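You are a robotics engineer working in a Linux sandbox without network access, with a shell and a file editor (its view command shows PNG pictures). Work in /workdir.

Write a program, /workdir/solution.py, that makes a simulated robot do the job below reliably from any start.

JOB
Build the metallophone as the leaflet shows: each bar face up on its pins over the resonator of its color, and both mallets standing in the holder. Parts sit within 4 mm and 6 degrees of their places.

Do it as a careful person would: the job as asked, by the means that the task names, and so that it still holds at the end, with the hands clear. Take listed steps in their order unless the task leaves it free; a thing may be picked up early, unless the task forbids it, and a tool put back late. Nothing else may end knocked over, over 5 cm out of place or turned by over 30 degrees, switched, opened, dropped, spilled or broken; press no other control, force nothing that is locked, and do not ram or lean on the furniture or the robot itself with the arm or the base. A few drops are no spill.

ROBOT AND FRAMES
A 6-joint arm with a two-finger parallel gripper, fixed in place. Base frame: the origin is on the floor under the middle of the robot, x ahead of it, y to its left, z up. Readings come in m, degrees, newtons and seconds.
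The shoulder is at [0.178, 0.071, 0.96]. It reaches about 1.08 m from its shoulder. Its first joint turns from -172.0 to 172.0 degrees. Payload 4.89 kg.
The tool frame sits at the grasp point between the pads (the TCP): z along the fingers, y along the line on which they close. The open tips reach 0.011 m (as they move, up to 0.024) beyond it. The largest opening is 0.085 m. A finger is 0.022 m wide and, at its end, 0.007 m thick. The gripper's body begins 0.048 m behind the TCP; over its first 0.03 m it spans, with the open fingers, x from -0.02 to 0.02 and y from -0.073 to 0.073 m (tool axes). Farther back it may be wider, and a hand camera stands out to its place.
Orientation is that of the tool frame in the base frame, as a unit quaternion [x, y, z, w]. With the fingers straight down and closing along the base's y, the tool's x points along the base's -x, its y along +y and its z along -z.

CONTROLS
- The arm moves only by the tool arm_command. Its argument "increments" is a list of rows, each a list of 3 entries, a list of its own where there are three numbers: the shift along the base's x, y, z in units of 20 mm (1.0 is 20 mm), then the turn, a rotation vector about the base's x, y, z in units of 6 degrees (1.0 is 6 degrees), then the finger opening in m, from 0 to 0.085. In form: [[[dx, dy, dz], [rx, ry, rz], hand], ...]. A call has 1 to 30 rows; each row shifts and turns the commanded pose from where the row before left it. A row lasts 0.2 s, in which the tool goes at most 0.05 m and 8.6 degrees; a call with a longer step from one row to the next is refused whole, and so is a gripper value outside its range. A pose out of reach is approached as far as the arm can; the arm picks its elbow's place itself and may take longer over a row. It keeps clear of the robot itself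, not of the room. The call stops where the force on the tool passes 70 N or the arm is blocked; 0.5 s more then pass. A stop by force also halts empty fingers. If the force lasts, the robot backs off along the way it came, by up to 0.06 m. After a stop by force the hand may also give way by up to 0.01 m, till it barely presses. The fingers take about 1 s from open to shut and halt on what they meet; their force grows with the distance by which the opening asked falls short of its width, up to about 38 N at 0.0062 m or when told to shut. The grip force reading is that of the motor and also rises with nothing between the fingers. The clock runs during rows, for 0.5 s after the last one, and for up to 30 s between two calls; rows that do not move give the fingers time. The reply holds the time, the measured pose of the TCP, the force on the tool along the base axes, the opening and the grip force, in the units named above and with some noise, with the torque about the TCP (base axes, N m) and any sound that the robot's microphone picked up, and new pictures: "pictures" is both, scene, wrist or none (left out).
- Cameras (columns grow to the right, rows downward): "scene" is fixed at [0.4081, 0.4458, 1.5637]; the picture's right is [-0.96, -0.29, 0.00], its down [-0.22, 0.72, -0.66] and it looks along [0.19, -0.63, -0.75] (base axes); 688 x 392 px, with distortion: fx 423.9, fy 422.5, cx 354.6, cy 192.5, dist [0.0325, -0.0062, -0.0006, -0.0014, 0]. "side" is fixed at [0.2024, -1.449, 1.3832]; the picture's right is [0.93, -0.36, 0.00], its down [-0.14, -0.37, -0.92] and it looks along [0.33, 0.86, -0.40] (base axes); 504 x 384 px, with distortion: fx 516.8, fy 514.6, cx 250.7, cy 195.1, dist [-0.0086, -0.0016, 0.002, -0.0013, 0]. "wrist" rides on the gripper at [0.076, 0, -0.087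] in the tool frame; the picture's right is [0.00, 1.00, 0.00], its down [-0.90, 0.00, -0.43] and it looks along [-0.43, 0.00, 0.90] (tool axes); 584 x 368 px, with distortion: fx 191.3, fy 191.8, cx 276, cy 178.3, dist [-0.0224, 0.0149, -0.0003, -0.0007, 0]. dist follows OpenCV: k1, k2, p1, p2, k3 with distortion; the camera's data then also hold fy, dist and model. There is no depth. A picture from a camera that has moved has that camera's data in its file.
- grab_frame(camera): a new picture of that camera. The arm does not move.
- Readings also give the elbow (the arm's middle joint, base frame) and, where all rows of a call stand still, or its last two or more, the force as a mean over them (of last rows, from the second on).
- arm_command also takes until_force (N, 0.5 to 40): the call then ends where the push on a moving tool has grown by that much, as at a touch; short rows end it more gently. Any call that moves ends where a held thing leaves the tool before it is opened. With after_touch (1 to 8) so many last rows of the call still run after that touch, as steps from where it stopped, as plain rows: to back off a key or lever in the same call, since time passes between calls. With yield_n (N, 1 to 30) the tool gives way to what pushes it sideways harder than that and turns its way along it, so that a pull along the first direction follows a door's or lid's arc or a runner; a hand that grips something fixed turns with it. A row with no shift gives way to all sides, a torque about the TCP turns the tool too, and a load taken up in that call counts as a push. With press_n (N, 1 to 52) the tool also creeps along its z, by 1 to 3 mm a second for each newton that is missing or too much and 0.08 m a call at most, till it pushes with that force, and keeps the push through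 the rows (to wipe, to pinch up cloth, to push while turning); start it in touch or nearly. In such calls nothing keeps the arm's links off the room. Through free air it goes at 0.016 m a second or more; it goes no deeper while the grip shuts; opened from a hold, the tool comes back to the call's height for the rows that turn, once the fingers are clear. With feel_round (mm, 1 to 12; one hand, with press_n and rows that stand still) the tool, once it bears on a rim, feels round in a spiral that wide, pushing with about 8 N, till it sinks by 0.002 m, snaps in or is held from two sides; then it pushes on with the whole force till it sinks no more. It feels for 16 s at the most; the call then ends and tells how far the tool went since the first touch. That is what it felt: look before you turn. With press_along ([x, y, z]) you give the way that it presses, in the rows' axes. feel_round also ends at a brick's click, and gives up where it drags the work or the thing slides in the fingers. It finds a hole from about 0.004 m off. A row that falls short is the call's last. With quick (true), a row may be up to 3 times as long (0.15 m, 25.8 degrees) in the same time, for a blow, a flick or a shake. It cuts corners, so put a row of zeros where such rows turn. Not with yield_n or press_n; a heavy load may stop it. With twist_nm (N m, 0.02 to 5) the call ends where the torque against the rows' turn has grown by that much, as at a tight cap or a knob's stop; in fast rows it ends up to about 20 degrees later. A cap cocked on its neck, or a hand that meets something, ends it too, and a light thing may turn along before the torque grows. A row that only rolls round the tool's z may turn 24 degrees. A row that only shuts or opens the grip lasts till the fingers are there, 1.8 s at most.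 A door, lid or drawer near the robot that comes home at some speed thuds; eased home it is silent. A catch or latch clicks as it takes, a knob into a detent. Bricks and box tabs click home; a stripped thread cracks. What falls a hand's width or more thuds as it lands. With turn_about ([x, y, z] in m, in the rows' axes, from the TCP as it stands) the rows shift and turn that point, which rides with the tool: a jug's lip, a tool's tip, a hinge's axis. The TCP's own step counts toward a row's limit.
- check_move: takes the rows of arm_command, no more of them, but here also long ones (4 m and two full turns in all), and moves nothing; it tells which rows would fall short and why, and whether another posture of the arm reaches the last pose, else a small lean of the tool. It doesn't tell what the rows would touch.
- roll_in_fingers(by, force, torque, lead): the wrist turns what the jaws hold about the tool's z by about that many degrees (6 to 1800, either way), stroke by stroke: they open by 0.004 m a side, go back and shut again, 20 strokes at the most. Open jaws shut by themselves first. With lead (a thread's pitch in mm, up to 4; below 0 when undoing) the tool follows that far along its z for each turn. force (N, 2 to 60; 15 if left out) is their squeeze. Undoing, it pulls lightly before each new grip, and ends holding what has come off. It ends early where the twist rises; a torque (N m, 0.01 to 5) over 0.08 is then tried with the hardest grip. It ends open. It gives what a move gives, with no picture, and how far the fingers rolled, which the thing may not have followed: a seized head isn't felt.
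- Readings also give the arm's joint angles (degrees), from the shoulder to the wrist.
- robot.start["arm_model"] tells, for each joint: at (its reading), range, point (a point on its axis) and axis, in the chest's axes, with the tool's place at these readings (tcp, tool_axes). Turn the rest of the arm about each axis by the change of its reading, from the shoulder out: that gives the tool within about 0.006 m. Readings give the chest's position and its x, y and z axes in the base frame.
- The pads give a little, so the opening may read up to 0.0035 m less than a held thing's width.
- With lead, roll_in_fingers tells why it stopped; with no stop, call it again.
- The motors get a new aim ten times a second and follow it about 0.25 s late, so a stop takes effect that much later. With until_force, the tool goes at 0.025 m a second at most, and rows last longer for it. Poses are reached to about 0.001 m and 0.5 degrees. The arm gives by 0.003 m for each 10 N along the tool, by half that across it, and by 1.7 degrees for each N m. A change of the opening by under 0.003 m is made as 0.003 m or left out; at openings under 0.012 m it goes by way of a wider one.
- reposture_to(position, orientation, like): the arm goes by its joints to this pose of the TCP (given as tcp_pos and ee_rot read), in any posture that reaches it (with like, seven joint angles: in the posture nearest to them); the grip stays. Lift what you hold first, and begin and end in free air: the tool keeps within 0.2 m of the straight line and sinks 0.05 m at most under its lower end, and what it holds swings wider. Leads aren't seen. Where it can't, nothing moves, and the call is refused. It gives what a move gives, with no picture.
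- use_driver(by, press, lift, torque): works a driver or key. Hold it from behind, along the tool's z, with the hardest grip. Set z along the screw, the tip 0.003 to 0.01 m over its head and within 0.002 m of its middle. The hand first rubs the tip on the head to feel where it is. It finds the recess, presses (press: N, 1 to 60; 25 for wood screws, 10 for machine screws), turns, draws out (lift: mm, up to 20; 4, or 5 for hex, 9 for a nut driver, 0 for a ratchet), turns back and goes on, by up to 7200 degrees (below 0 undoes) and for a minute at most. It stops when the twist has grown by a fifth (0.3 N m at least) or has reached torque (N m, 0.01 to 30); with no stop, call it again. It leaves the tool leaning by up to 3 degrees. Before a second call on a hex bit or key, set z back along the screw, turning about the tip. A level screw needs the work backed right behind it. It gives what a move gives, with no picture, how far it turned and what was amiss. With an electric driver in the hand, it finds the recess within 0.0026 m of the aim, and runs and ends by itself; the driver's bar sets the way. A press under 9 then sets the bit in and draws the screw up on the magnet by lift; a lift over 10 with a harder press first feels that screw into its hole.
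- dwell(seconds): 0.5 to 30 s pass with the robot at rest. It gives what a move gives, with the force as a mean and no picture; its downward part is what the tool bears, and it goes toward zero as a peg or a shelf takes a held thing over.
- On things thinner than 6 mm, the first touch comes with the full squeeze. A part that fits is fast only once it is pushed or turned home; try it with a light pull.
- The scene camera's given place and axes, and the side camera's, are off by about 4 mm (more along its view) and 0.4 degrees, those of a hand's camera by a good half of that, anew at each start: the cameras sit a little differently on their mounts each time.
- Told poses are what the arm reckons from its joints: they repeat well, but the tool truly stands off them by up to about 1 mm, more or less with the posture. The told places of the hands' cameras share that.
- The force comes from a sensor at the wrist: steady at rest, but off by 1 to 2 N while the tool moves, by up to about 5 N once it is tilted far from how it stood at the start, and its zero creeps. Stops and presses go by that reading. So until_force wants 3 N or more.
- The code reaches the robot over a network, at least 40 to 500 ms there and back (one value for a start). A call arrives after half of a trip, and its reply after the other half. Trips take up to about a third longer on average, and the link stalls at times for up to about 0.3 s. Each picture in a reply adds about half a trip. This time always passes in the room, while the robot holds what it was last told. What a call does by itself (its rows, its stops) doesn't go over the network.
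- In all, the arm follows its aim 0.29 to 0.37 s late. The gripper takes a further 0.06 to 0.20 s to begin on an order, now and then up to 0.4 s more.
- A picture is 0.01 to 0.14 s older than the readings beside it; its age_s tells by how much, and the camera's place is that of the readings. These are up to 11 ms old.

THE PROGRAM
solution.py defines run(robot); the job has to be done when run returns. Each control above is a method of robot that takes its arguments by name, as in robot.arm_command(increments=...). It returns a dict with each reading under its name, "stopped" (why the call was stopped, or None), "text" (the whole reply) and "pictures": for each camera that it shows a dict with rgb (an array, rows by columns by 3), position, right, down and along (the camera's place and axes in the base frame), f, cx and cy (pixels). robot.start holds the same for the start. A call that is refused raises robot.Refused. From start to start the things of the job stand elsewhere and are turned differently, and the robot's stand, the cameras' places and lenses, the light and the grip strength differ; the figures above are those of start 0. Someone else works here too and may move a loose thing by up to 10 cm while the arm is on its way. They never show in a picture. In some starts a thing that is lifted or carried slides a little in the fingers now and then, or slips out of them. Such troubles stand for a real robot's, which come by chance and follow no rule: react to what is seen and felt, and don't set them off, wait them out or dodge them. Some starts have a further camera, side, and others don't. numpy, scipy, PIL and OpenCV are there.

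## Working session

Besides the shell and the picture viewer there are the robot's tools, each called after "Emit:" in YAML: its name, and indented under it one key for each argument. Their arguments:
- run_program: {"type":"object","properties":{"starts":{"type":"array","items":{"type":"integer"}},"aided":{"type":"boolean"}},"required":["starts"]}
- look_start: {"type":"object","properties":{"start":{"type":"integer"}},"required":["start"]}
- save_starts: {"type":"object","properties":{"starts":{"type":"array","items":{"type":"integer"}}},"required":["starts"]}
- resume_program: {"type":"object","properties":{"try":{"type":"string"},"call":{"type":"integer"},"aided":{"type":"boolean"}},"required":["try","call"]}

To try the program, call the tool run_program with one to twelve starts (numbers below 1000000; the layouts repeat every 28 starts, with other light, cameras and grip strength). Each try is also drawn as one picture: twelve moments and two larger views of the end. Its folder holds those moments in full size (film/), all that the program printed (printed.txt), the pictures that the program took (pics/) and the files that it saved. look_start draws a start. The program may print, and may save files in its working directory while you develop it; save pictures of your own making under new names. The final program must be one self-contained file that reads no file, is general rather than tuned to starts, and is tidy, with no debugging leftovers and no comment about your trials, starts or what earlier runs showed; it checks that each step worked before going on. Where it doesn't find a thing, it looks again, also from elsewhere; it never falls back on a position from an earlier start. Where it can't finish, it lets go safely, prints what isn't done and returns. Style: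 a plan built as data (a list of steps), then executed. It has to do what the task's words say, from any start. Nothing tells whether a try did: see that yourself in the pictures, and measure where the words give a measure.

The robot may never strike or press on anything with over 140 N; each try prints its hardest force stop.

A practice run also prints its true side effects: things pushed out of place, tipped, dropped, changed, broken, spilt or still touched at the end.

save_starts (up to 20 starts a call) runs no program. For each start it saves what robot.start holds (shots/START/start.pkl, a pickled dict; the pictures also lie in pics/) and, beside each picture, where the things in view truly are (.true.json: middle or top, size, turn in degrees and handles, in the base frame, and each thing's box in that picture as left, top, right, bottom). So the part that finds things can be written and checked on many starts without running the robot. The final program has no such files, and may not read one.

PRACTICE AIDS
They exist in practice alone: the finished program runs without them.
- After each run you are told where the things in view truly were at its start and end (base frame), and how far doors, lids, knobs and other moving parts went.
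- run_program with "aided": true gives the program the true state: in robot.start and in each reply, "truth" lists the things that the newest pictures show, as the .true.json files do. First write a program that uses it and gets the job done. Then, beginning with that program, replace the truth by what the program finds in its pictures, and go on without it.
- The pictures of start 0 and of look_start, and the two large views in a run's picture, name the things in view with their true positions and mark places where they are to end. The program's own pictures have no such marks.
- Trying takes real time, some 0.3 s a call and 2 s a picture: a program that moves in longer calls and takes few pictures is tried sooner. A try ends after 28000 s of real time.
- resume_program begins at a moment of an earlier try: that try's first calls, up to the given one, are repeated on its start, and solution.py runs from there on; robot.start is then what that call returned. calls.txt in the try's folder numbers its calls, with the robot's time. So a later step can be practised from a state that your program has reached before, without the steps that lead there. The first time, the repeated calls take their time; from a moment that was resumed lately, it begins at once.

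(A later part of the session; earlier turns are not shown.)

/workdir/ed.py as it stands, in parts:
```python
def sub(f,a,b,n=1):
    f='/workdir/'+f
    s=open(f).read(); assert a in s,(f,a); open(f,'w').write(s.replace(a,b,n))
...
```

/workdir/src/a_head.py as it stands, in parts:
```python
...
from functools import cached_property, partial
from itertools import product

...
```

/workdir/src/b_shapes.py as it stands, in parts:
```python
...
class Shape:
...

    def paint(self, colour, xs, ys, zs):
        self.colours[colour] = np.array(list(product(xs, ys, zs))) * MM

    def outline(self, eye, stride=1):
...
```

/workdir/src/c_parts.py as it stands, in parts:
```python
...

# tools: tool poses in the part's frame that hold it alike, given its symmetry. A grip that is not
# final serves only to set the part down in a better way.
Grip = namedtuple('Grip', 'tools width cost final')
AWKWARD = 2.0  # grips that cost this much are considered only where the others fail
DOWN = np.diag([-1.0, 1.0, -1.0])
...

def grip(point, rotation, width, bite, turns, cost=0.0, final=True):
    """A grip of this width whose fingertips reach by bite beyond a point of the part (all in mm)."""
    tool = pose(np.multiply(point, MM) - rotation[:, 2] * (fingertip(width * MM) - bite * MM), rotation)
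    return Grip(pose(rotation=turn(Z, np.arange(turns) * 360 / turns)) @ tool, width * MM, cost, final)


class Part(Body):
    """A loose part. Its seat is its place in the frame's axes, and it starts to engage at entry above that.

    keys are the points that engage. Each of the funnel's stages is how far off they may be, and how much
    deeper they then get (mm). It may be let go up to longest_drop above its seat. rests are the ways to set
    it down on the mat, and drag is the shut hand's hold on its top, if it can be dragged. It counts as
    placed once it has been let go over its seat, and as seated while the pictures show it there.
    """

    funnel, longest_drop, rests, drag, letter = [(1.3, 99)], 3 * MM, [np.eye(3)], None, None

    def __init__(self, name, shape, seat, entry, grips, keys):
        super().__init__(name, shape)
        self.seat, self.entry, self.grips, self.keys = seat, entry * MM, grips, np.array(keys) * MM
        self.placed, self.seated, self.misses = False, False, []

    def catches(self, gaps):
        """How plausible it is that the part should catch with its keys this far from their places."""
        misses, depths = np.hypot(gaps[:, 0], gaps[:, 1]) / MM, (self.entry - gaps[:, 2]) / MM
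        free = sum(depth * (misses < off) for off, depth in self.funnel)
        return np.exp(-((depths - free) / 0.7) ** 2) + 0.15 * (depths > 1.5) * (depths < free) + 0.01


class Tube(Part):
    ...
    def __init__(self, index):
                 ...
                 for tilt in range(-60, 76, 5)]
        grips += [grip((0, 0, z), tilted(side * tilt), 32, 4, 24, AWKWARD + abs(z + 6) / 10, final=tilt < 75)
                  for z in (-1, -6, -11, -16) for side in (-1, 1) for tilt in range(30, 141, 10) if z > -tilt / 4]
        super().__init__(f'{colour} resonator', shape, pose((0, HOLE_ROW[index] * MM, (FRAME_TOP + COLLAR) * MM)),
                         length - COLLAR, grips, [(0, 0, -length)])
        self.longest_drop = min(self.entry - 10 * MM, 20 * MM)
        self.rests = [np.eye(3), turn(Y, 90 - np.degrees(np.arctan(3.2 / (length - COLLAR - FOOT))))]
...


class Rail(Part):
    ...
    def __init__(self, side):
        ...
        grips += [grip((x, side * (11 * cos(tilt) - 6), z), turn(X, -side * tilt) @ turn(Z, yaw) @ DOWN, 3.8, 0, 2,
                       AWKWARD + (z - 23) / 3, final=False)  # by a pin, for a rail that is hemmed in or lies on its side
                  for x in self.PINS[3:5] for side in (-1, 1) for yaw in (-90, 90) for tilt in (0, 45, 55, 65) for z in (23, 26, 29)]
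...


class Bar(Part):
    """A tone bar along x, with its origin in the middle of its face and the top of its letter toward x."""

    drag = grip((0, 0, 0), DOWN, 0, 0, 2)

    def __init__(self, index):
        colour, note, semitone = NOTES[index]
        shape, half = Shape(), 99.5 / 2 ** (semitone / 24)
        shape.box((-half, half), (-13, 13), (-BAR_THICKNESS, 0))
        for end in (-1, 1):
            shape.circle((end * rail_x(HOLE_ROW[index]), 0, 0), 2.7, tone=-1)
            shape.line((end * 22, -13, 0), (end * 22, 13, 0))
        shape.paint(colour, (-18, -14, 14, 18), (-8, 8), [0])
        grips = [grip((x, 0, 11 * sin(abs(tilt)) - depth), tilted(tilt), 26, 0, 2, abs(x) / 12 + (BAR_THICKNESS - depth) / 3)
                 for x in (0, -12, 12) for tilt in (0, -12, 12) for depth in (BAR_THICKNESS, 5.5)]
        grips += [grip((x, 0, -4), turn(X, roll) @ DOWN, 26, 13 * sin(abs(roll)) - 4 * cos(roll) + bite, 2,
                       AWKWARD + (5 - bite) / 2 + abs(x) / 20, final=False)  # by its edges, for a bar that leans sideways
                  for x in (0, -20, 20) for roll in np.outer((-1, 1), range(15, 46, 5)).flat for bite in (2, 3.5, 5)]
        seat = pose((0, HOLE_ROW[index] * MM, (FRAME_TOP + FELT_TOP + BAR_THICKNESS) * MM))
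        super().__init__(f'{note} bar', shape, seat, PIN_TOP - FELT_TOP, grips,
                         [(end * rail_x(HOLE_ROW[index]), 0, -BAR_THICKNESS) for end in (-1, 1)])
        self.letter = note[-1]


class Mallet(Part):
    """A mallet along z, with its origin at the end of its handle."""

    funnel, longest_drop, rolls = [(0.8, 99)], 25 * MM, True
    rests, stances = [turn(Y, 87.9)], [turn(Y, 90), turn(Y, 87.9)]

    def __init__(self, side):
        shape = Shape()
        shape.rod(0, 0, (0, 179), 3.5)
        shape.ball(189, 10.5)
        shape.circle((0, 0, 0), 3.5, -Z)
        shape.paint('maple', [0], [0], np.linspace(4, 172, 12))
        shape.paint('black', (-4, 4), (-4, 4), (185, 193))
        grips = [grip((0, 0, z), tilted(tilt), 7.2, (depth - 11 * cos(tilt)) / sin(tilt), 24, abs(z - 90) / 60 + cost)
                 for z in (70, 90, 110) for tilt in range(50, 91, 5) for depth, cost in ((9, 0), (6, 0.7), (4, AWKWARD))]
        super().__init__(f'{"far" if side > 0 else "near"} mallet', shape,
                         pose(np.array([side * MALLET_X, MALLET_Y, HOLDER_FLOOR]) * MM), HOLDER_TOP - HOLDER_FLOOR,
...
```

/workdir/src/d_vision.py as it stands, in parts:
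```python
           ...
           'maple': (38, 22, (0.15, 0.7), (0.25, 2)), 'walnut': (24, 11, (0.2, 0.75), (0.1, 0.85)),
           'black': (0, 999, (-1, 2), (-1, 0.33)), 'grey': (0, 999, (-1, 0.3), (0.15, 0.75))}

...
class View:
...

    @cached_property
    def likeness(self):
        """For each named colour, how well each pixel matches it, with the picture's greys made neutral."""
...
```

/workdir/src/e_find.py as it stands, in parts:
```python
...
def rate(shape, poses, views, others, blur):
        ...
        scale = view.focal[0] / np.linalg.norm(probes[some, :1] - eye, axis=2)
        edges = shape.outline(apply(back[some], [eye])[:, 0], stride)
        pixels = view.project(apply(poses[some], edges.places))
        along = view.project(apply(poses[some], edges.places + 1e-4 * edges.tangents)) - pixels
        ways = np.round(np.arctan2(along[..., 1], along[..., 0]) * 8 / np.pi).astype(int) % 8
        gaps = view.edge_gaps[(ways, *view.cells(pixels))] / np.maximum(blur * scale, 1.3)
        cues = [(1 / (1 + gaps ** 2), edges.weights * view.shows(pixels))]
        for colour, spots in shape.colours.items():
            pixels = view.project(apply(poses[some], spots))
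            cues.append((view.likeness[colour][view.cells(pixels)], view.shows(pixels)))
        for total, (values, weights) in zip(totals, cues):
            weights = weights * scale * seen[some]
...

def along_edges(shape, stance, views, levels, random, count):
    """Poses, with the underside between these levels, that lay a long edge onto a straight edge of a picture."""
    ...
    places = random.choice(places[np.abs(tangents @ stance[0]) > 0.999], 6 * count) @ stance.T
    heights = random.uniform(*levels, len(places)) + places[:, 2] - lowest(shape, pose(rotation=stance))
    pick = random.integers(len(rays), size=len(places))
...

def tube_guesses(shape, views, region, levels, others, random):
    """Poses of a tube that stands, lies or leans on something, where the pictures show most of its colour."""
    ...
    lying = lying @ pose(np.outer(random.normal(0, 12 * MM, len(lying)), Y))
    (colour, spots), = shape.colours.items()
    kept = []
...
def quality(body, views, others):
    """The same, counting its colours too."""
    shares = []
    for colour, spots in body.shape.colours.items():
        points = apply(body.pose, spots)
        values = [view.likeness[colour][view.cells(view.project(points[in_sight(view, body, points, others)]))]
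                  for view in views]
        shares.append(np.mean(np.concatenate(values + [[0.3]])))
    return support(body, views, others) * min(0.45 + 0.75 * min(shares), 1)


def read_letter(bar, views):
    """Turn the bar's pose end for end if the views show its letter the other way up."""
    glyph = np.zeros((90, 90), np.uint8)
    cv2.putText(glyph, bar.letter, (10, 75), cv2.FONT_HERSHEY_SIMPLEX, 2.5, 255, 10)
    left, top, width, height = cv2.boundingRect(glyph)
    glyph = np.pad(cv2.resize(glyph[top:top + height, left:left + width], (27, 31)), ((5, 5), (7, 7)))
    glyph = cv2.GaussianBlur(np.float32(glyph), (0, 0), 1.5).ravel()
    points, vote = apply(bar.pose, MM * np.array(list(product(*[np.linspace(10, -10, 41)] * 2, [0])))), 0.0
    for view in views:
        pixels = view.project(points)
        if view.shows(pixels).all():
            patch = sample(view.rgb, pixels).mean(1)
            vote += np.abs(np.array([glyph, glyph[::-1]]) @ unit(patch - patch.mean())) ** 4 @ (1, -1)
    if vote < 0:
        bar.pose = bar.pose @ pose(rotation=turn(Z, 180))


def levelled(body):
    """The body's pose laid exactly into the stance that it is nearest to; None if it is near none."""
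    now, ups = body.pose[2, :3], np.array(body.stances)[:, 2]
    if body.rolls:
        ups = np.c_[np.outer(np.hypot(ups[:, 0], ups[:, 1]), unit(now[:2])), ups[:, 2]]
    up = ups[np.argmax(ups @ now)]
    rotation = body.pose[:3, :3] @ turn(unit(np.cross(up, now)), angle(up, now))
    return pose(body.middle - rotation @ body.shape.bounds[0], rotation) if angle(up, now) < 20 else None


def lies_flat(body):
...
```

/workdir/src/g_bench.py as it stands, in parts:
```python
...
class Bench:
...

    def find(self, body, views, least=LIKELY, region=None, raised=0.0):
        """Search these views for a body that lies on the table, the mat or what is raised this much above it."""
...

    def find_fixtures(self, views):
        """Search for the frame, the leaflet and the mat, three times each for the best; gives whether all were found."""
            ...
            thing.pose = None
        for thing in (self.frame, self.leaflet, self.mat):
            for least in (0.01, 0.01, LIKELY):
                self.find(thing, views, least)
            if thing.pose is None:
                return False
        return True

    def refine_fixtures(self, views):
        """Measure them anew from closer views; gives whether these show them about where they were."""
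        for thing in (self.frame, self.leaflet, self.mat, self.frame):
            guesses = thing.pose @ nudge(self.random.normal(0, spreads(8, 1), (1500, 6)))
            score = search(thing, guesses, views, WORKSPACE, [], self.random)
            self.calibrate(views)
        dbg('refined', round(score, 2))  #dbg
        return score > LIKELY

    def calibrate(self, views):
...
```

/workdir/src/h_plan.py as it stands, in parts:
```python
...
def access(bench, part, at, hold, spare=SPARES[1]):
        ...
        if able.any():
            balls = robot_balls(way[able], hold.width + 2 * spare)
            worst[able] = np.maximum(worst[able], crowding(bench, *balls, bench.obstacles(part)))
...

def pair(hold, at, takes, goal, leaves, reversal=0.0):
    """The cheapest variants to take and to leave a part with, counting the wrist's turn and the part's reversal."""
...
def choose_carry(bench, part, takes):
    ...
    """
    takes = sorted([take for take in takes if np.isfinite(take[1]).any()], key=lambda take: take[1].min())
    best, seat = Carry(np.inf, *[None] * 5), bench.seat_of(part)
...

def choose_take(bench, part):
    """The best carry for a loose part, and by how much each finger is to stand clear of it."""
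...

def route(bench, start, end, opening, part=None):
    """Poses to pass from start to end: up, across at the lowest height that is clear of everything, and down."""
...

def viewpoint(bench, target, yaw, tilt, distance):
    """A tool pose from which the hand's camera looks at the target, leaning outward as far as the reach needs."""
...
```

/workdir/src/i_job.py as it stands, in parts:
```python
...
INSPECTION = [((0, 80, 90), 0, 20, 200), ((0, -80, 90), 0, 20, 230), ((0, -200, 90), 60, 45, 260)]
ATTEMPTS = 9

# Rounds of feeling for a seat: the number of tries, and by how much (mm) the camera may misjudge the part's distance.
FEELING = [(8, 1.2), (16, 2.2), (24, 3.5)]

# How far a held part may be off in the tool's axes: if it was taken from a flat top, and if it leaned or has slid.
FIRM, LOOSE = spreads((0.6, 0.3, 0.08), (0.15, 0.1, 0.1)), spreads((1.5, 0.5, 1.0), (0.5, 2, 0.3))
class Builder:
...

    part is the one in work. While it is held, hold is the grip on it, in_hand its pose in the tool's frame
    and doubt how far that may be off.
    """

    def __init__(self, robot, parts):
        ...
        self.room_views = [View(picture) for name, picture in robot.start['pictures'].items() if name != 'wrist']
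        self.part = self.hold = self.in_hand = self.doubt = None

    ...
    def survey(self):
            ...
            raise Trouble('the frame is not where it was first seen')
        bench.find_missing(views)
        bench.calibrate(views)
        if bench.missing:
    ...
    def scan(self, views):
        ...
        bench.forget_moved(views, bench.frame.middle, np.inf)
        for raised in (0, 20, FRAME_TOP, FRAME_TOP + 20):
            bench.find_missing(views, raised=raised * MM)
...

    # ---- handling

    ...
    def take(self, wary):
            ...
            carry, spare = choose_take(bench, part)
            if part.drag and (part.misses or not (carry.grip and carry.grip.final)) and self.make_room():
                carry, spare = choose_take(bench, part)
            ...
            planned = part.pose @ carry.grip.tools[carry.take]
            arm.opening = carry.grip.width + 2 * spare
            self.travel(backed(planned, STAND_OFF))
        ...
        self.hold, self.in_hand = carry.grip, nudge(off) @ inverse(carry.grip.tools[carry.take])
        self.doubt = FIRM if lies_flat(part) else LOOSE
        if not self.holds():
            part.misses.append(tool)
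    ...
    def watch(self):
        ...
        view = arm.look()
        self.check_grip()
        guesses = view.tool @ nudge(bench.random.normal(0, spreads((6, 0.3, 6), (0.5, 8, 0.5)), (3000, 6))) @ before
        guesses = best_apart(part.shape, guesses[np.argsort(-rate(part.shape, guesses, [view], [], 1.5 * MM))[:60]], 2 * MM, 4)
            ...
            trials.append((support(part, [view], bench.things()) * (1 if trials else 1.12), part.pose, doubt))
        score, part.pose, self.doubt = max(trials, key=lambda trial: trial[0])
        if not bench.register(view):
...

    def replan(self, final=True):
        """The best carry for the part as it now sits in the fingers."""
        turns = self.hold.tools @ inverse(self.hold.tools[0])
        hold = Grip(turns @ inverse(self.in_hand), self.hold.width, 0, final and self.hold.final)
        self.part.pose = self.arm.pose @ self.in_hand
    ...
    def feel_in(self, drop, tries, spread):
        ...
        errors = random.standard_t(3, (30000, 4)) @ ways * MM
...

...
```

```bash
cd /workdir && cp -r src v/src_015
cat > /tmp/e1.py <<'E'
import sys; sys.path.insert(0,'/workdir')
from ed import *
# ---- shapes: colours that belong to one face
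sub('src/b_shapes.py',"""    def paint(self, colour, xs, ys, zs):
        self.colours[colour] = np.array(list(product(xs, ys, zs))) * MM
""","""    def paint(self, colour, xs, ys, zs, face=0 * Z):
        \"\"\"Note spots of this colour; with a face, they show only from that side.\"\"\"
        self.colours[colour] = np.array(list(product(xs, ys, zs))) * MM, face
""")
sub('src/d_vision.py',"""'grey': (0, 999, (-1, 0.3), (0.15, 0.75))}""","""'grey': (0, 999, (-1, 0.3), (0.15, 0.75)),
           'metal': (0, 999, (-1, 0.22), (0.25, 2))}""")
sub('src/e_find.py',"""        edges = shape.outline(apply(back[some], [eye])[:, 0], stride)
""","""        eyes = apply(back[some], [eye])[:, 0]
        edges = shape.outline(eyes, stride)
""")
sub('src/e_find.py',"""        for colour, spots in shape.colours.items():
            pixels = view.project(apply(poses[some], spots))
            cues.append((view.likeness[colour][view.cells(pixels)], view.shows(pixels)))
""","""        for colour, (spots, face) in shape.colours.items():
            pixels = view.project(apply(poses[some], spots))
            cues.append((np.maximum(view.likeness[colour][view.cells(pixels)], (eyes @ face < 0)[:, None]), view.shows(pixels)))
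""")
sub('src/e_find.py',"(colour, spots), = shape.colours.items()","(colour, (spots, _)), = shape.colours.items()")
between('src/e_find.py',"    shares = []\n    for colour, spots in body","def levelled",'''    shares = []
    for colour, (spots, face) in body.shape.colours.items():
        points = apply(body.pose, spots)
        values = [view.likeness[colour][view.cells(view.project(points[in_sight(view, body, points, others)]))]
                  for view in views if (view.pose[:3, 3] - points[0]) @ body.pose[:3, :3] @ face >= 0]
        shares += [np.mean(np.concatenate(values + [[0.3]]))] if 3 * len(values) >= len(views) else []
    return support(body, views, others) * min(0.45 + 0.75 * min(shares), 1)


def letter_in(view, letter, face):
    """How well the view shows this letter on a bar's face at this pose, upright and upside down, and its size in pixels."""
    glyph = np.zeros((90, 90), np.uint8)
    cv2.putText(glyph, letter, (10, 75), cv2.FONT_HERSHEY_SIMPLEX, 2.5, 255, 10)
    left, top, width, height = cv2.boundingRect(glyph)
    glyph = np.pad(cv2.resize(glyph[top:top + height, left:left + width], (27, 31)), ((5, 5), (7, 7)))
    glyph = cv2.GaussianBlur(np.float32(glyph), (0, 0), 1.5).ravel()
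    pixels = view.project(apply(face, MM * np.array(list(product(*[np.linspace(10, -10, 41)] * 2, [0])))))
    area = np.linalg.det(pixels[[40, -41]] - pixels[0]) * view.shows(pixels).all()
    patch = sample(view.rgb, pixels).mean(1)
    matches = np.abs(unit(np.array([glyph, glyph[::-1]]) - glyph.mean()) @ unit(patch - patch.mean()))
    return matches * (area > 50), np.sqrt(max(area, 0))


def read_letter(bar, views):
    """Turn the bar's pose over, and end for end, to suit what the views show of its letter."""
    doubt = 0
    for view, (side, face) in product(views, ((-1, bar.pose), (1, bar.pose @ Bar.OVER))):
        matches, size = letter_in(view, bar.letter, face)
        doubt += side * (int(matches.max() > 0.6) - int(matches.max() < 0.45 and size > 24))
    if doubt > 0:
        bar.pose = bar.pose @ Bar.OVER
    if sum(letter_in(view, bar.letter, bar.pose)[0] ** 4 @ (1, -1) for view in views) < 0:
        bar.pose = bar.pose @ pose(rotation=turn(Z, 180))


''')
E
python /tmp/e1.py && export OMP_NUM_THREADS=1 && cat > /tmp/t.py <<'E'
from dev import *
b,v=state('015_start49',66); print(b.part.name)
E
grep -n "^measure low C" -B3 runs/015_start49/log.txt | grep -o 'pic[0-9]*'
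```

```text
pic
pic62
```

```bash
cd /workdir && cat > /tmp/e2.py <<'E'
import sys; sys.path.insert(0,'/workdir')
from ed import *
f='src/c_parts.py'
between(f,"# tools: tool poses","AWKWARD =","""# tools: tool poses in the part's frame that hold it alike, given its symmetry. stops: how often the part
# has to be set down and taken anew, at the least, before it can go to its seat.
Grip = namedtuple('Grip', 'tools width cost stops')
""")
sub(f,"cost=0.0, final=True):","cost=0.0, stops=0):")
sub(f,"width * MM, cost, final)","width * MM, cost, stops)")
between(f,"class Part(Body):","    def catches",'''class Part(Body):
    """A loose part. Its seat is its place in the frame's axes, and it starts to engage at entry above that.

    keys are the points that engage. It counts as placed once it has been let go over its seat, and as
    seated while the pictures show it there. lead is the likeliest pose that a search has turned up for it.
    """

    funnel = [(1.3, 99)]  # stages of engaging: how far off the keys may be, and how much deeper they then get (mm)
    touch = 10, 1.5 * MM  # the force and the length of step with which it feels for its seat
    longest_drop = 3 * MM  # how far above its seat it may be let go
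    rests = [np.eye(3)]  # the ways to set it down on the mat
    leans = [np.eye(3)]  # how it may lean when it is let go there, to tip into its rest
    drag = None  # the shut hand's hold on its top
    letter = None

    def __init__(self, name, shape, seat, entry, grips, keys):
        super().__init__(name, shape)
        self.seat, self.entry, self.grips, self.keys = seat, entry * MM, grips, np.array(keys) * MM
        self.placed, self.seated, self.misses, self.lead = False, False, [], None

''')
sub(f,"AWKWARD + abs(z + 6) / 10, final=tilt < 75)","AWKWARD + abs(z + 6) / 10, int(tilt > 75))")
sub(f,"""if z > -tilt / 4]
""","""if z > -tilt / 4]
        grips += [grip((0, 0, -length / 2), turn(X, side * 90) @ DOWN, length, 4, 24, 2 * AWKWARD, 1)
                  for side in (-1, 1)]  # by its ends, for a tube that lies against something
""")
sub(f,"AWKWARD + (z - 23) / 3, final=False)","AWKWARD + (z - 23) / 3, 1)")
between(f,"class Bar(Part):","        seat = pose((0, HOLE_ROW[index] * MM, (FRAME_TOP + FELT_TOP",'''class Bar(Part):
    """A tone bar along x, with its origin in the middle of its face and the top of its letter toward x.

    To turn it face up, the leaning hand takes it by one end, turns over, and stands it aslant on the other end.
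    """

    OVER = pose((0, 0, -BAR_THICKNESS * MM), turn(X, 180))  # the other side up, in the same place
    stances = [np.eye(3), turn(X, 180), turn(X, 90)]
    rests, leans = stances[:2], [np.eye(3), turn(X, 55), *turn(Y, np.arange(30, 61, 10))]
    drag = Grip(np.concatenate([np.eye(4), OVER]).reshape(2, 1, 4, 4) @ grip((0, 0, 0), DOWN, 0, 0, 2).tools, 0, 0, 0)

    def __init__(self, index):
        colour, note, semitone = NOTES[index]
        shape, half = Shape(), 99.5 / 2 ** (semitone / 24)
        shape.box((-half, half), (-13, 13), (-BAR_THICKNESS, 0))
        for end in (-1, 1):
            shape.circle((end * rail_x(HOLE_ROW[index]), 0, 0), 2.7, tone=-1)
            shape.circle((end * rail_x(HOLE_ROW[index]), 0, -BAR_THICKNESS), 2.7, -Z, tone=-1)
            shape.line((end * 22, -13, 0), (end * 22, 13, 0))
        shape.paint(colour, (-18, -14, 14, 18), (-8, 8), [0], Z)
        shape.paint('metal', (-18, -6, 6, 18), (-8, 8), [-BAR_THICKNESS], -Z)

        def across(x, tilt, depth, cost, stops):
            return grip((x, 0, 11 * sin(abs(tilt)) - depth), tilted(tilt), 26, 0, 2, cost + abs(BAR_THICKNESS - depth) / 3, stops)

        grips = [across(x, tilt, depth, abs(x) / 12, 0) for x in (0, -12, 12) for tilt in (0, -12, 12) for depth in (8, 5.5)]
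        grips += [across(share * (half - 22), tilt, 7, AWKWARD + abs(share), 1)  # for a bar that slopes or is partly covered
                  for share in (0, -0.5, 0.5, -1, 1) for tilt in (0, -25, 25, -40, 40, -55, 55)]
        grips += [grip((x, 0, -4), turn(X, roll) @ DOWN, 26, 13 * sin(abs(roll)) - 4 * cos(roll) + bite, 2,
                       AWKWARD + (5 - bite) / 2 + abs(x) / 20, 1)  # by its edges, for a bar that leans sideways
                  for x in (0, -20, 20) for roll in np.outer((-1, 1), range(15, 46, 5)).flat for bite in (2, 3.5, 5)]
        grips += [grip((x, 13, -4), turn(X, -90) @ tilted(tilt), BAR_THICKNESS, 11, 2, AWKWARD + abs(x) / 30, 1)
                  for x in (0, -40, 40) for tilt in (0, -30, 30)]  # by its faces, for a bar that stands on its edge
        grips += [hold._replace(tools=self.OVER @ hold.tools, stops=1 + (hold.width > 0.02)) for hold in grips]
        turning = [across(np.sign(tilt) * (22 - half), tilt, 7, 0, 1) for tilt in (-65, -60, -55, -50, -45, 30, 35)]
        grips += [hold._replace(tools=self.OVER @ hold.tools) for hold in turning]
''')
sub(f,"    drag = Grip(np.concatenate([np.eye(4), OVER]).reshape(2, 1, 4, 4) @ grip((0, 0, 0), DOWN, 0, 0, 2).tools, 0, 0, 0)\n","")
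sub(f,"        self.letter = note[-1]\n","""        press = grip((0, 0, 0), DOWN, 0, 0, 2)
        self.letter, self.drag = note[-1], press._replace(tools=np.r_[press.tools, self.OVER @ press.tools])
""")
sub(f,"funnel, longest_drop, rolls = [(0.8, 99)], 25 * MM, True","funnel, touch, longest_drop, rolls = [(0.8, 99)], (4, 0.6 * MM), 25 * MM, True")
between(f,"        grips = [grip((0, 0, z), tilted(tilt), 7.2","        super().__init__(f'{\"far\" if side > 0 else \"near\"} mallet'",'''
        def across(z, tilt, depth, cost, stops):
            return grip((0, 0, z), tilted(tilt), 7.2, (depth - 11 * abs(cos(tilt))) / abs(sin(tilt)), 24, cost, stops)

        grips = [across(z, tilt, depth, abs(z - 90) / 60 + cost, 0)
                 for z in (70, 90, 110) for tilt in range(50, 91, 5) for depth, cost in ((9, 0), (6, 0.7), (4, AWKWARD))]
        grips += [across(z, side * tilt, depth, AWKWARD + abs(z - 120) / 60 + (9 - depth) / 4, 1)  # for one that has fallen
                  for z in (20, 55, 90, 125, 160) for side in (-1, 1) for tilt in range(30, 151, 20) for depth in (9, 4)]
''')

f='src/e_find.py'
sub(f,'''def tube_guesses(''','''def raised_lines(views, region, level, others, random):
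    """The ends of straight edges above this level that several views show, and that belong to no known thing."""
    low, high = np.transpose(region)
    eyes, rays, lines = [view.pose[:3, 3] for view in views], [unit(edge_rays(view)) for view in views], []
    for a, b in random.permutation(list(permutations(range(len(views)), 2)))[:24]:
        normals, run = np.cross(rays[b][:, 0], rays[b][:, 1]), rays[b][:, 1] - rays[b][:, 0]
        depths = np.swapaxes((eyes[b] - eyes[a]) @ normals.T / (rays[a] @ normals.T + 1e-12), 1, 2)
        ends = eyes[a] + np.clip(depths, 0, 2)[..., None] * rays[a][:, None]
        shares = np.sort(np.sum((unit(ends - eyes[b]) - rays[b][:, :1]) * (run / np.sum(run ** 2, 1)[:, None])[:, None], 3))
        shared = np.diff(np.clip(shares, 0, 1))[..., 0] > 0.4 * np.maximum(np.diff(shares)[..., 0], 1)
        lines.append(ends[shared & np.all((ends > low) & (ends < high), (2, 3)) & (ends[..., 2].max(2) > level + 12 * MM)])
    lines = np.concatenate(lines + [np.zeros((0, 2, 3))])
    points = np.linspace(lines[:, 0], lines[:, 1], 7, axis=1)
    unknown = np.all([other.distance(points, 4 * MM) > 2.5 * MM for other in others], 0)
    hits, seen = np.zeros((2, len(lines)))
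    for view in views:
        pixels = view.project(points)
        gaps, shown = view.gaps(pixels, pixels[:, -1:] - pixels[:, :1]), view.shows(pixels)
        hits, seen = hits + np.mean(shown * unknown / (1 + (gaps / 1.3) ** 2), 1), seen + shown.mean(1)
    lengths = np.minimum(np.linalg.norm(lines[:, 1] - lines[:, 0], axis=1), 0.08)
    return lines[np.argsort(-hits / (seen + 1.5) * lengths ** 0.3)[:150]]


def along_lines(shape, stance, lines, random):
    """Poses that lay a long edge onto one of these lines in space, most of them not rolled far out of the stance."""
    lines = np.repeat(lines, 50, 0)
    run = unit(lines[:, 1] - lines[:, 0]) * random.choice((-1, 1), (len(lines), 1))
    rotations = axes_from(np.cross(run, np.cross(Z, run)), run) @ turn(X, 12 * random.standard_t(2, len(lines))) @ stance
    places = random.choice(long_edges(shape, stance), len(lines))
    return pose(lines.mean(1) - (rotations @ places[..., None])[..., 0], rotations)


def tube_guesses(''')
between(f,"def along_edges(","    heights = random.uniform",'''def edge_rays(view):
    """The rays to the ends of the straight edges that this view shows."""
    return view.segments[view.shows(view.project(apply(view.pose, view.segments.mean(1))))] @ view.pose[:3, :3].T


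def long_edges(shape, stance):
    """Points on the edges that run along the shape's length."""
    places, tangents = np.hsplit(np.r_[shape.edges[:, :6], shape.flanks[:, :6]], 2)
    return places[np.abs(tangents @ stance[0]) > 0.999]


def along_edges(shape, stance, views, levels, random, count):
    """Poses, with the underside between these levels, that lay a long edge onto a straight edge of a picture."""
    segments = [edge_rays(view) for view in views]
    rays = np.concatenate(segments)
    eyes = np.concatenate([np.tile(view.pose[:3, 3], (len(some), 1)) for view, some in zip(views, segments)])
    places = random.choice(long_edges(shape, stance), 6 * count) @ stance.T
''')
sub(f,"""        ways = np.round(np.arctan2(along[..., 1], along[..., 0]) * 8 / np.pi).astype(int) % 8
        gaps = view.edge_gaps[(ways, *view.cells(pixels))] / np.maximum(blur * scale, 1.3)
""","""        gaps = view.gaps(pixels, along) / np.maximum(blur * scale, 1.3)
""")
sub('src/d_vision.py','''    @cached_property
    def segments(self):''','''    def gaps(self, pixels, along):
        """How far it is from these pixels to the nearest edge that runs along these directions."""
        ways = np.round(np.arctan2(along[..., 1], along[..., 0]) * 8 / np.pi).astype(int) % 8
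        return self.edge_gaps[(ways, *self.cells(pixels))]

    @cached_property
    def segments(self):''')
sub('src/a_head.py',"from itertools import product","from itertools import permutations, product")
sub(f,'''    """The same, counting its colours too."""''','''    """The same, counting its colours too, and less for a part that would hang in the air."""''')
sub(f,"    return support(body, views, others) * min(0.45 + 0.75 * min(shares), 1)","""    skin = apply(body.pose, body.shape.skin)
    afloat = isinstance(body, Part) and all(skin[:, 2].min() > other.pose[2, 3] + 12 * MM if isinstance(other, Mat)
                                            else other.distance(skin).min() > 8 * MM for other in others)
    return support(body, views, others) * min(0.45 + 0.75 * min(shares), 1) * (0.75 if afloat else 1)""")
sub(f,'''def levelled(body):
    """The body's pose laid exactly into the stance that it is nearest to; None if it is near none."""
    now, ups = body.pose[2, :3], np.array(body.stances)[:, 2]
''','''def levelled(body, stances=None):
    """The body's pose laid exactly into the stance that it is nearest to; None if it is near none."""
    now, ups = body.pose[2, :3], np.array(stances or body.stances)[:, 2]
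''')
sub('src/c_parts.py',"stances = [np.eye(3), turn(X, 180), turn(X, 90)]","stances = [np.eye(3), turn(X, 180), turn(X, 90), turn(X, -90)]")

f='src/g_bench.py'
between(f,"    def find(self, body","    def find_fixtures",'''    def guesses(self, part, views, region, raised):
        """Poses to start a part's search from: on the table or the mat or, if raised, in any way and on anything."""
        shape, others, random = part.shape, self.things(part), self.random
        levels = self.level + np.array([-MAT_THICKNESS, 1 if isinstance(part, (Tube, Rail)) else 9]) * MM
        if isinstance(part, Tube):
            return np.concatenate([tube_guesses(shape, views, region, levels + rise * MM, others, random)
                                   for rise in ((0, 12, FRAME_TOP) if raised else (0,))])
        stances = part.stances[:1] if part.letter and not raised else part.stances
        found = [along_edges(shape, stance, views, levels, random, 16000 if k < 2 else 4000) for k, stance in enumerate(stances)]
        if raised:
            lines = raised_lines(views, region, self.level, others, random)
            found += [along_lines(shape, stance, lines, random) for stance in stances[:3]]
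        return np.concatenate(found)

    def find(self, part, views, least, region, raised):
        """Search these views for a part; a find that is not clear enough only becomes its lead."""
        others = self.things(part)
        for view in views:
            view.leave_out([other for other in others if isinstance(other, Part) and not other.seated])
        guesses = self.guesses(part, views, region, raised)
        score = search(part, guesses if part.lead is None else np.r_[[part.lead], guesses], views, region, others, self.random)
        dbg('find', part.name, round(score, 2), part.pose is not None and (part.middle - self.frame.pose[:3, 3]).round(4) * 1e3, part.pose is not None and angle(part.pose[:3, 2], Z).round(1))  #dbg
        part.lead, part.pose = (part.pose, None) if score < least else (None, part.pose)
        if part.pose is not None and part.letter:
            read_letter(part, views)
        elif part.pose is not None and isinstance(part, Mallet) and lies_flat(part):  # only its cradles keep it level
            part.pose = levelled(part, part.rests if part.middle[2] < self.level + 11 * MM else part.stances[:1])

    def find_missing(self, views, least, region=None):
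        """Search for the missing parts; the plain and clear finds come first, as they rule out false ones."""
        region = region or self.region(self.frame.pose[:3, 3], (0.36, 0.56))
        for bar, raised in ((SURE, False), (SURE, True), ((SURE + least) / 2, False), (least, True)):
            for part in sorted(self.missing, key=lambda part: [Bar, Rail, Mallet, Tube].index(type(part))):
                self.find(part, views, bar, region, raised)

''')
between(f,"        for thing in (self.frame, self.leaflet, self.mat):\n            for least in","    def refine_fixtures",'''        for thing in (self.frame, self.leaflet, self.mat):
            region, levels, kept = WORKSPACE, BENCH_HEIGHTS, np.zeros((0, 4, 4))
            if thing is not self.frame:
                region, levels = self.region(self.frame.pose[:3, 3], (0.36, 0.56)), self.level + np.array([-MAT_THICKNESS, 1]) * MM
            for _ in range(3):
                guesses = np.r_[kept, along_edges(thing.shape, thing.stances[0], views, levels, self.random, 16000)]
                score = search(thing, guesses, views, region, self.things(thing), self.random)
                kept = kept if thing.pose is None else [thing.pose]
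                dbg('find', thing.name, round(score, 2))  #dbg
            if score < LIKELY:
                thing.pose = None
                return False
            self.level = self.frame.pose[2, 3]
        return True

''')
E
python /tmp/e2.py; cat v/f4.py; cat v/p1.py
```

```text
import sys,time
from dev import *
import dev,os
def survey_shots(r):
    last=0
    for l in open(f'runs/{r}/log.txt'):
        if l.startswith(('calibrated','TROUBLE')): break
        m=re.search(r'pic(\d+)$',l.strip())
        if m: last=int(m.group(1))
    return range(1,last+1)
def run(r):
    s=int(r.split('start')[1]); mount=np.eye(4)
    if r[:3]=='007': views=[View(c,mount,c['w']) for c in shots(r).values()]; k=2
    else:
        views=[shot(r,n) for n in survey_shots(r)]; k=2
        for v in views: v.mount=mount
    st=load(s) if s<34 else pickle.load(open(f'runs/{r}/start.pkl','rb'))
    fixed=[View(st['pictures'][c]) for c in('scene','side') if c in st['pictures']]
    parts=[*map(Tube,range(8)),Rail(1),Rail(-1),*map(Bar,range(8)),Mallet(1),Mallet(-1)]
    b=Bench(parts); Q={}; t0=time.time()
    def d(w,*a):
        if w=='find': Q[a[0]]=a[1]
    dev.dbg=d
    b.random=np.random.default_rng(int(os.environ.get('SEED',0)))
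    ok=b.find_fixtures(views[:k]+fixed); q=Q['frame']
    if not ok: print(r,'FIXTURES NOT FOUND',Q); return
    ok=b.refine_fixtures(views); q2=support(b.frame,views,b.things())
    if os.environ.get('QUICK'): parts=[]
    else: b.find_missing(views); b.calibrate(views)
    o=np.r_[origin(s%28),0]+[.75,-.252,.749]; T=truth(s%28)
    line=f'{r} t={time.time()-t0:.0f} fq{q:.2f}>{q2:.2f} F{((b.frame.pose[:3,3]-o)*1e3).round(1)} m{(mount[:3,3]*1e3).round(1)} '
    for p in [b.mat,b.leaflet]+parts:
        n=p.name
        if p.pose is None: line+=f'| {n} LOST q{Q[n]} '; continue
        nm=n.lower().replace(' bar',' tone bar').replace('far ','').replace('near ','')
        e=[np.linalg.norm(p.middle-b.frame.pose[:3,3]+o-t['centre'])*1e3 for t in T if t['name']==nm]; tl=angle(p.pose[:3,2],Z)
        if e and min(e)<2.5 and Q[n]>.6 and tl<1.5: continue
        nom={'mat':[(-62,-18,-4)],'leaflet':[(252,-19,105)],'high c tone bar':[(-144,-350,11)],'mallet':[(36,-346,14),(84,-346,14)]}.get(nm)
        rel=(p.middle-b.frame.pose[:3,3])*1e3
        if nom and np.linalg.norm(rel-nom,axis=1).min()<(12 if n=='leaflet' else 4) and Q[n]>.6 and (nm!='mallet' or abs(tl-90)<.1): continue
        line+=f'| {n[:6]} q{Q[n]:.2f} '+(f'e{min(e):.0f}' if e else str(rel.round()))+f' t{tl:.1f} '
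    print(line,flush=True)
    if parts: pickle.dump(({p.name:p.pose for p in b.things()},mount),open(f'v/fd_{r}.pkl','wb'))
from multiprocessing import Pool
cv2.setNumThreads(1)
R=[r for r in sorted(os.listdir('runs')) if any(r.startswith(a) for a in sys.argv[1:])]
with Pool(2) as p: p.map(run,R,1)
import sys,time; sys.path.insert(0,'.')
from dev import *
import os
def mk():
    return [Tube(i) for i in range(8)]+[Rail(1),Rail(-1)]+[Bar(i) for i in range(8)]+[Mallet(1),Mallet(-1)]
def run(r):
    P,mount=pickle.load(open(f'v/fd_{r}.pkl','rb')); parts=mk(); b=Bench(parts)
    for t in [b.frame,b.mat,b.leaflet]+parts: t.pose=P.get(t.name)
    b.frame.pose[2,3]-=.001; b.level=b.frame.pose[2,3]; out=r+': '; t0=time.time()
    for p in parts:
        for k in range(3):
            if p.pose is None: out+=f'| {p.name} none '; break
            c,sp=choose_take(b,p)
            if c.grip is None: out+=f'| {p.name} INFEASIBLE '; break
            goal=b.seat_of(p) if c.rest is None else c.rest
            t1,t2=p.pose@c.grip.tools[c.take],goal@c.grip.tools[c.leave]
            if c.cost>2.2 or k: out+=f'| {p.name[:8]} {c.cost:.1f} t{angle(t1[:3,2],-Z):.0f}>{angle(t2[:3,2],-Z):.0f} '+(f'd{c.drop*1e3:.0f} ' if c.rest is None else f'REST{c.drop*1e3:.0f} ')+(f'g{c.grip.cost:.1f} ' if c.grip.cost>.9 else '')+('tight ' if sp<.005 else '')
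            if c.rest is None: break
            p.pose=c.rest
        p.pose=b.seat_of(p); p.seated=True
    print(out,f'{time.time()-t0:.0f}s',flush=True)
from multiprocessing import Pool
R=[r[3:-4] for r in sorted(os.listdir('v')) if any(r.startswith('fd_'+a) for a in sys.argv[1:])]
with Pool(2) as p: p.map(run,R,1)
```

```bash
cd /workdir && cat > /tmp/e3.py <<'E'
import sys; sys.path.insert(0,'/workdir')
from ed import *
f='src/h_plan.py'
sub(f,'''def pair(hold,''','''def leaning(part, rests):
    """For each of these resting poses, the poses from which the part tips into it."""
    tipped = rests[:, None] @ pose(rotation=part.leans)
    points = apply(tipped, part.shape.skin)
    feet = points[..., 2].argmin(-1)[..., None, None]
    flat = np.broadcast_to(apply(rests, part.shape.skin)[:, None], points.shape)
    return shifted(tipped, np.take_along_axis(flat - points, feet, 2)[:, :, 0])


def pair(hold,''')
between(f,"    takes = sorted([take","def choose_take",'''    takes = sorted([take for take in takes if np.isfinite(take[1]).any()], key=lambda take: take[1].min() + take[0].stops)
    best, seat = Carry(np.inf, *[None] * 5), bench.seat_of(part)
    for hold, costs in takes:
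        if not hold.stops and costs.min() < best.cost:
            leaves, drops = letting_go(bench, part, seat, hold, part.longest_drop)
            way = pair(hold, part.pose, costs, seat, leaves, DETOUR if part.letter else 0)
            best = min(best, Carry(*way, None, drops[way[3]]), key=lambda carry: carry.cost)
    rests = resting_poses(bench, part) if takes and best.cost > DETOUR else []
    if len(rests):
        onward = np.full(len(rests), 4 * DETOUR)
        for hold in [hold for hold in part.grips if hold.cost < AWKWARD]:
            costs = access(bench, part, rests, hold).min(1) + 1.5 * DETOUR * hold.stops
            if np.any(costs < onward):
                costs += 0 if hold.stops else letting_go(bench, part, seat, hold, part.longest_drop)[0].min()
                onward = np.minimum(onward, costs)
        onward = np.add.outer(onward + 1, np.linalg.norm(rotvec(part.leans), axis=1) / 20).ravel()
        rests = leaning(part, rests).reshape(-1, 4, 4)
        for hold, costs in takes[:20]:
            leaves, drops = letting_go(bench, part, rests, hold, 13 * MM)
            leaves += onward[:, None]
            rest = leaves.min(1).argmin()
            way = pair(hold, part.pose, costs, rests[rest], leaves[rest])
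            best = min(best, Carry(*way, rests[rest], drops[rest, way[3]]), key=lambda carry: carry.cost)
    return best


''')
between(f,"def route(","def viewpoint",'''def way_out(bench, tool, opening, held, obstacles):
    """Tool poses that draw the hand and the points that it holds from under what overhangs them; none if nothing does."""
    middles, radii = robot_balls(tool, opening)
    middles, radii = np.r_[middles, apply(tool, held)], np.r_[radii, np.zeros(len(held))]
    rises, options = np.outer(np.arange(1, 21) * 6 * MM, Z), []
    for length, lift, heading in [(0, 0, 0), *product((0.015, 0.03, 0.06, 0.1, 0.15), (0.01, 0.003, 0.02), range(0, 360, 30))]:
        up, out = lift * Z, lift * Z + turn(Z, heading) @ X * length
        points = middles + np.r_[np.linspace(up, out, round(length / 0.005)), out + rises][:, None]
        gaps = np.min([obstacle.distance(points, radii + 1 * MM) for obstacle in obstacles], 0) - radii
        scrape = np.sum(np.maximum(-0.5 * MM - gaps, 0)) + (0 if np.isfinite(strain(shifted(tool, out))) else 1)
        options.append((scrape + length / 20, [shifted(tool, up), shifted(tool, out)] if length else []))
        if scrape < 1 * MM:
            return options[-1][1]
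    return min(options, key=lambda option: option[0])[1]


def route(bench, start, end, opening, part=None):
    """Poses to pass from start to end: out and up, across at the lowest height that is clear of everything, and down."""
    held = np.zeros((0, 3)) if part is None else apply(inverse(start) @ part.pose, part.shape.skin[::2])
    obstacles, routes = bench.obstacles(part), []
    leave, arrive = ([tool] + way_out(bench, tool, opening, held, obstacles) for tool in (start, end))
    for height in np.arange(TRAVEL_HEIGHT, 0.3, 0.02):
        up, down = (way + rising(way[-1], bench.level + height - apply(way[-1], np.r_[held, [0.024 * Z]])[:, 2].min())
                    for way in (leave, arrive))
        way = sweep(up[-1], down[-1], 0.015)
        middles, radii = robot_balls(way, opening)
        balls = np.concatenate([middles, apply(way, held)], 1), np.r_[radii, np.zeros(len(held))] + 8 * MM
        cost = crowding(bench, *balls, obstacles).max() + (0 if np.isfinite(strain(way)).all() else 50)
        routes.append((min(cost, 100) + height, up[1:] + down[::-1]))
        if cost < 0.3:
            break
    return min(routes, key=lambda option: option[0])[1]


''')
sub(f,"balls = robot_balls(way[able], hold.width + 2 * spare)","balls = robot_balls(way[able], min(hold.width + 2 * spare, OPEN))")

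f='src/i_job.py'
sub(f,"""# How far a held part may be off in the tool's axes: if it was taken from a flat top, and if it leaned or has slid.""",
"""# How far a held part may be off, across the fingers, between them and upward as it was taken:
# if it came from a flat top, and if it leaned or has slid.""")
sub(f,"""    part is the one in work. While it is held, hold is the grip on it, in_hand its pose in the tool's frame
    and doubt how far that may be off.
""","""    part is the one in work, and source is where it was last taken from. While it is held, hold is the grip on it,
    in_hand its pose in the tool's frame and doubt how far that may be off, along the axes of doubt_axes.
""")
sub(f,"self.part = self.hold = self.in_hand = self.doubt = None","self.part = self.source = self.hold = self.in_hand = self.doubt = self.doubt_axes = None")
sub(f,"        bench.find_missing(views)\n        bench.calibrate","        bench.find_missing(views, LIKELY)\n        bench.calibrate")
between(f,"        for raised in (0, 20, FRAME_TOP","    # ---- handling",'''        bench.find_missing(views, SURE)
        for part in bench.missing:
            if part.pose is None and part.lead is not None:
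                place = apply(part.lead, [part.shape.bounds[0]])[0]
                bench.find_missing(views + self.looks(place, AROUND), LIKELY, bench.region(place, (0.15, 0.15)))

    def relocate(self):
        """Find the part in work: first around the last stretch of the hand's way, then all over the table."""
        bench, place = self.bench, np.r_[self.arm.pose[:2, 3], self.bench.level]
        if self.source is not None:
            place[:2] += np.clip(self.source[:2] - place[:2], -0.08, 0.08)
        views = self.looks(place, AROUND)
        bench.follow_frame(views)
        bench.sits(self.part, views)
        bench.forget_moved(views, place, 0.25)
        bench.find_missing(views, SURE, bench.region(place, (0.22, 0.22)))
        if bench.missing:
            self.scan(views)
        if self.part.pose is None:
            raise Trouble('it was not found')

''')
sub(f,"if part.drag and (part.misses or not (carry.grip and carry.grip.final)) and self.make_room():","hemmed = part.misses or carry.grip is None or carry.grip.cost >= AWKWARD\n            if hemmed and part.drag and abs(part.pose[2, 2]) > cos(35) and self.make_room():")
sub(f,"arm.opening = carry.grip.width + 2 * spare","arm.opening = min(carry.grip.width + 2 * spare, OPEN)")
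sub(f,"""        self.doubt = FIRM if lies_flat(part) else LOOSE
""","""        self.doubt, self.source = FIRM if lies_flat(part) else LOOSE, part.middle
        self.doubt_axes = pose(rotation=axes_from(arm.pose[2, :3], np.cross(Y, arm.pose[2, :3])))
""")
between(f,"        guesses = view.tool @ nudge(bench.random.normal(0, spreads((6","        score, part.pose, self.doubt",'''        starts, trials = [(view.tool @ before, self.doubt)], []
        if not isinstance(part, Mallet):  # its plain handle lies in line with the camera, so only touch tells of a slide
            guesses = view.tool @ nudge(bench.random.normal(0, spreads((6, 0.3, 6), (0.5, 8, 0.5)), (3000, 6))) @ before
            guesses = guesses[np.argsort(-rate(part.shape, guesses, [view], [], 1.5 * MM))[:60]]
            starts += [(guess, LOOSE) for guess in [view.tool @ before, *best_apart(part.shape, guesses, 2 * MM, 4)]]
        for part.pose, doubt in starts:
            fit({part: doubt}, [view], bench.things(), (4, 2.5, 2), pivots={part: inverse(before) @ self.doubt_axes})
            trials.append((support(part, [view], bench.things()) * (1 if trials else 1.12), part.pose, doubt))
''')
sub(f,"def replan(self, final=True):","def replan(self, stops=0):")
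sub(f,"self.hold.width, 0, final and self.hold.final)","self.hold.width, 0, max(stops, self.hold.stops))")
sub(f,"self.replan(final=False)","self.replan(stops=1)")
between(f,"        home, belief = pose(","            self.check_grip()\n            gap =",'''        errors = errors[np.linalg.norm(errors, axis=1) < 10 * MM]
        home, belief = pose(arm.pose[:3, 3] - self.gap(), arm.aim[:3, :3]), np.ones(len(errors))
        place, start, (force, stride) = np.zeros(3), part.entry + HOVER, part.touch
        for _ in range(tries):
            line, engaged = shifted(home, place), max(min(start - 10 * MM, part.entry - HOVER), drop)
            arm.feel((shifted(arm.aim, (start - self.gap()[2]) * Z), 3 * MM), (shifted(line, start * Z), 1.5 * MM),
                     (shifted(line, engaged * Z), stride), (shifted(line, drop * Z), 2.7 * stride), force=force)
''')
sub(f,"(self.part.entry + 5 * MM) * Z) @ inverse(self.in_hand), 5 * MM))","(self.part.entry + HOVER) * Z) @ inverse(self.in_hand), 5 * MM))")
sub(f,"ATTEMPTS = 9\n","ATTEMPTS = 9\nHOVER = 6 * MM  # how far above its entry a part is measured against its place\n")
sub(f,'''        """Lay the held part on the mat."""''','''        """Lay the held part on the mat; if it is left to tip over, it has to be found anew."""''')
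sub(f,"""        self.part.pose = shifted(arm.pose @ self.in_hand, -carry.drop * Z)
""","""        self.part.pose, self.source = shifted(arm.pose @ self.in_hand, -carry.drop * Z), None
        if levelled(self.part) is None:
            self.source, self.part.pose = self.part.middle, None
""")
sub(f,"        self.part = part\n        for _ in range(4):","        self.part = part\n        for _ in range(6):")
sub(f,"                self.part = None\n                return","                self.part = self.source = None\n                return")
E
python /tmp/e3.py && sed -i 's/b.find_missing(views);/b.find_missing(views,LIKELY);/' v/f4.py && cat > v/g1.py <<'E'
# offline relocation of a dropped part: g1.py run:first-last:partname
from dev import *
import sys,time,dev
def d(w,*a):
    if w=='find': print('  ',w,*a)
dev.dbg=d
ims=[]
for a in sys.argv[1:]:
    r,ns=a.split(':'); n0,n1=map(int,ns.split('-'))
    b,v=state(r,n0); views=[shot(r,n) for n in range(n0,n1+1)]; p=b.part; p.pose=None
    T=np.array([v.pose for v in views]); place=np.mean([t[:3,3]+t[:3,2]*(b.level-t[2,3])/t[2,2] for t in T],0)
    t0=time.time(); b.find_missing(views,SURE,b.region(place,(.3,.3))); print(a,p.name,round(time.time()-t0),'s')
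    if p.pose is None: p.pose=p.lead
    else:
        t0=time.time(); c,sp=choose_take(b,p)
        if c.grip is None: print('   no grip')
        else:
            goal=b.seat_of(p) if c.rest is None else c.rest; t1,t2=p.pose@c.grip.tools[c.take],goal@c.grip.tools[c.leave]
            print(f'   carry {c.cost:.1f} stops {c.grip.stops} gcost {c.grip.cost:.1f} tilt {angle(t1[:3,2],-Z):.0f}>{angle(t2[:3,2],-Z):.0f} goal tilt {angle(goal[:3,2],Z):.0f}',(goal[:3,3]-b.frame.pose[:3,3]).round(3),c.drop,round(time.time()-t0),'s')
    ims+=[draw(v,[p],b.things(),s=1,mask=False) for v in views[:3]]
save('v/a.png',grid(ims,3))
E
export OMP_NUM_THREADS=1; python v/g1.py 015_start0:67-70 015_start47:77-80
```

```text
   find E bar 0.48 [-218.4   45.5   10.9] 48.4
   find E bar 0.83 [ 58.2 229.9   7. ] 164.3
015_start0:67-70 E bar 5 s
   carry 18.7 stops 2 gcost 3.3 tilt 16>0 goal tilt 180 [-0.155 -0.041 -0.001] 0.005 3 s
   find G bar 0.27 [ 17.1 -23.1  14.4] 36.2
   find G bar 0.92 [-143.7 -184.8    4.1] 180.0
015_start47:77-80 G bar 5 s
   carry 11.0 stops 1 gcost 0.3 tilt 50>70 goal tilt 60 [-0.098 -0.104  0.075] 0.0015 14 s
```

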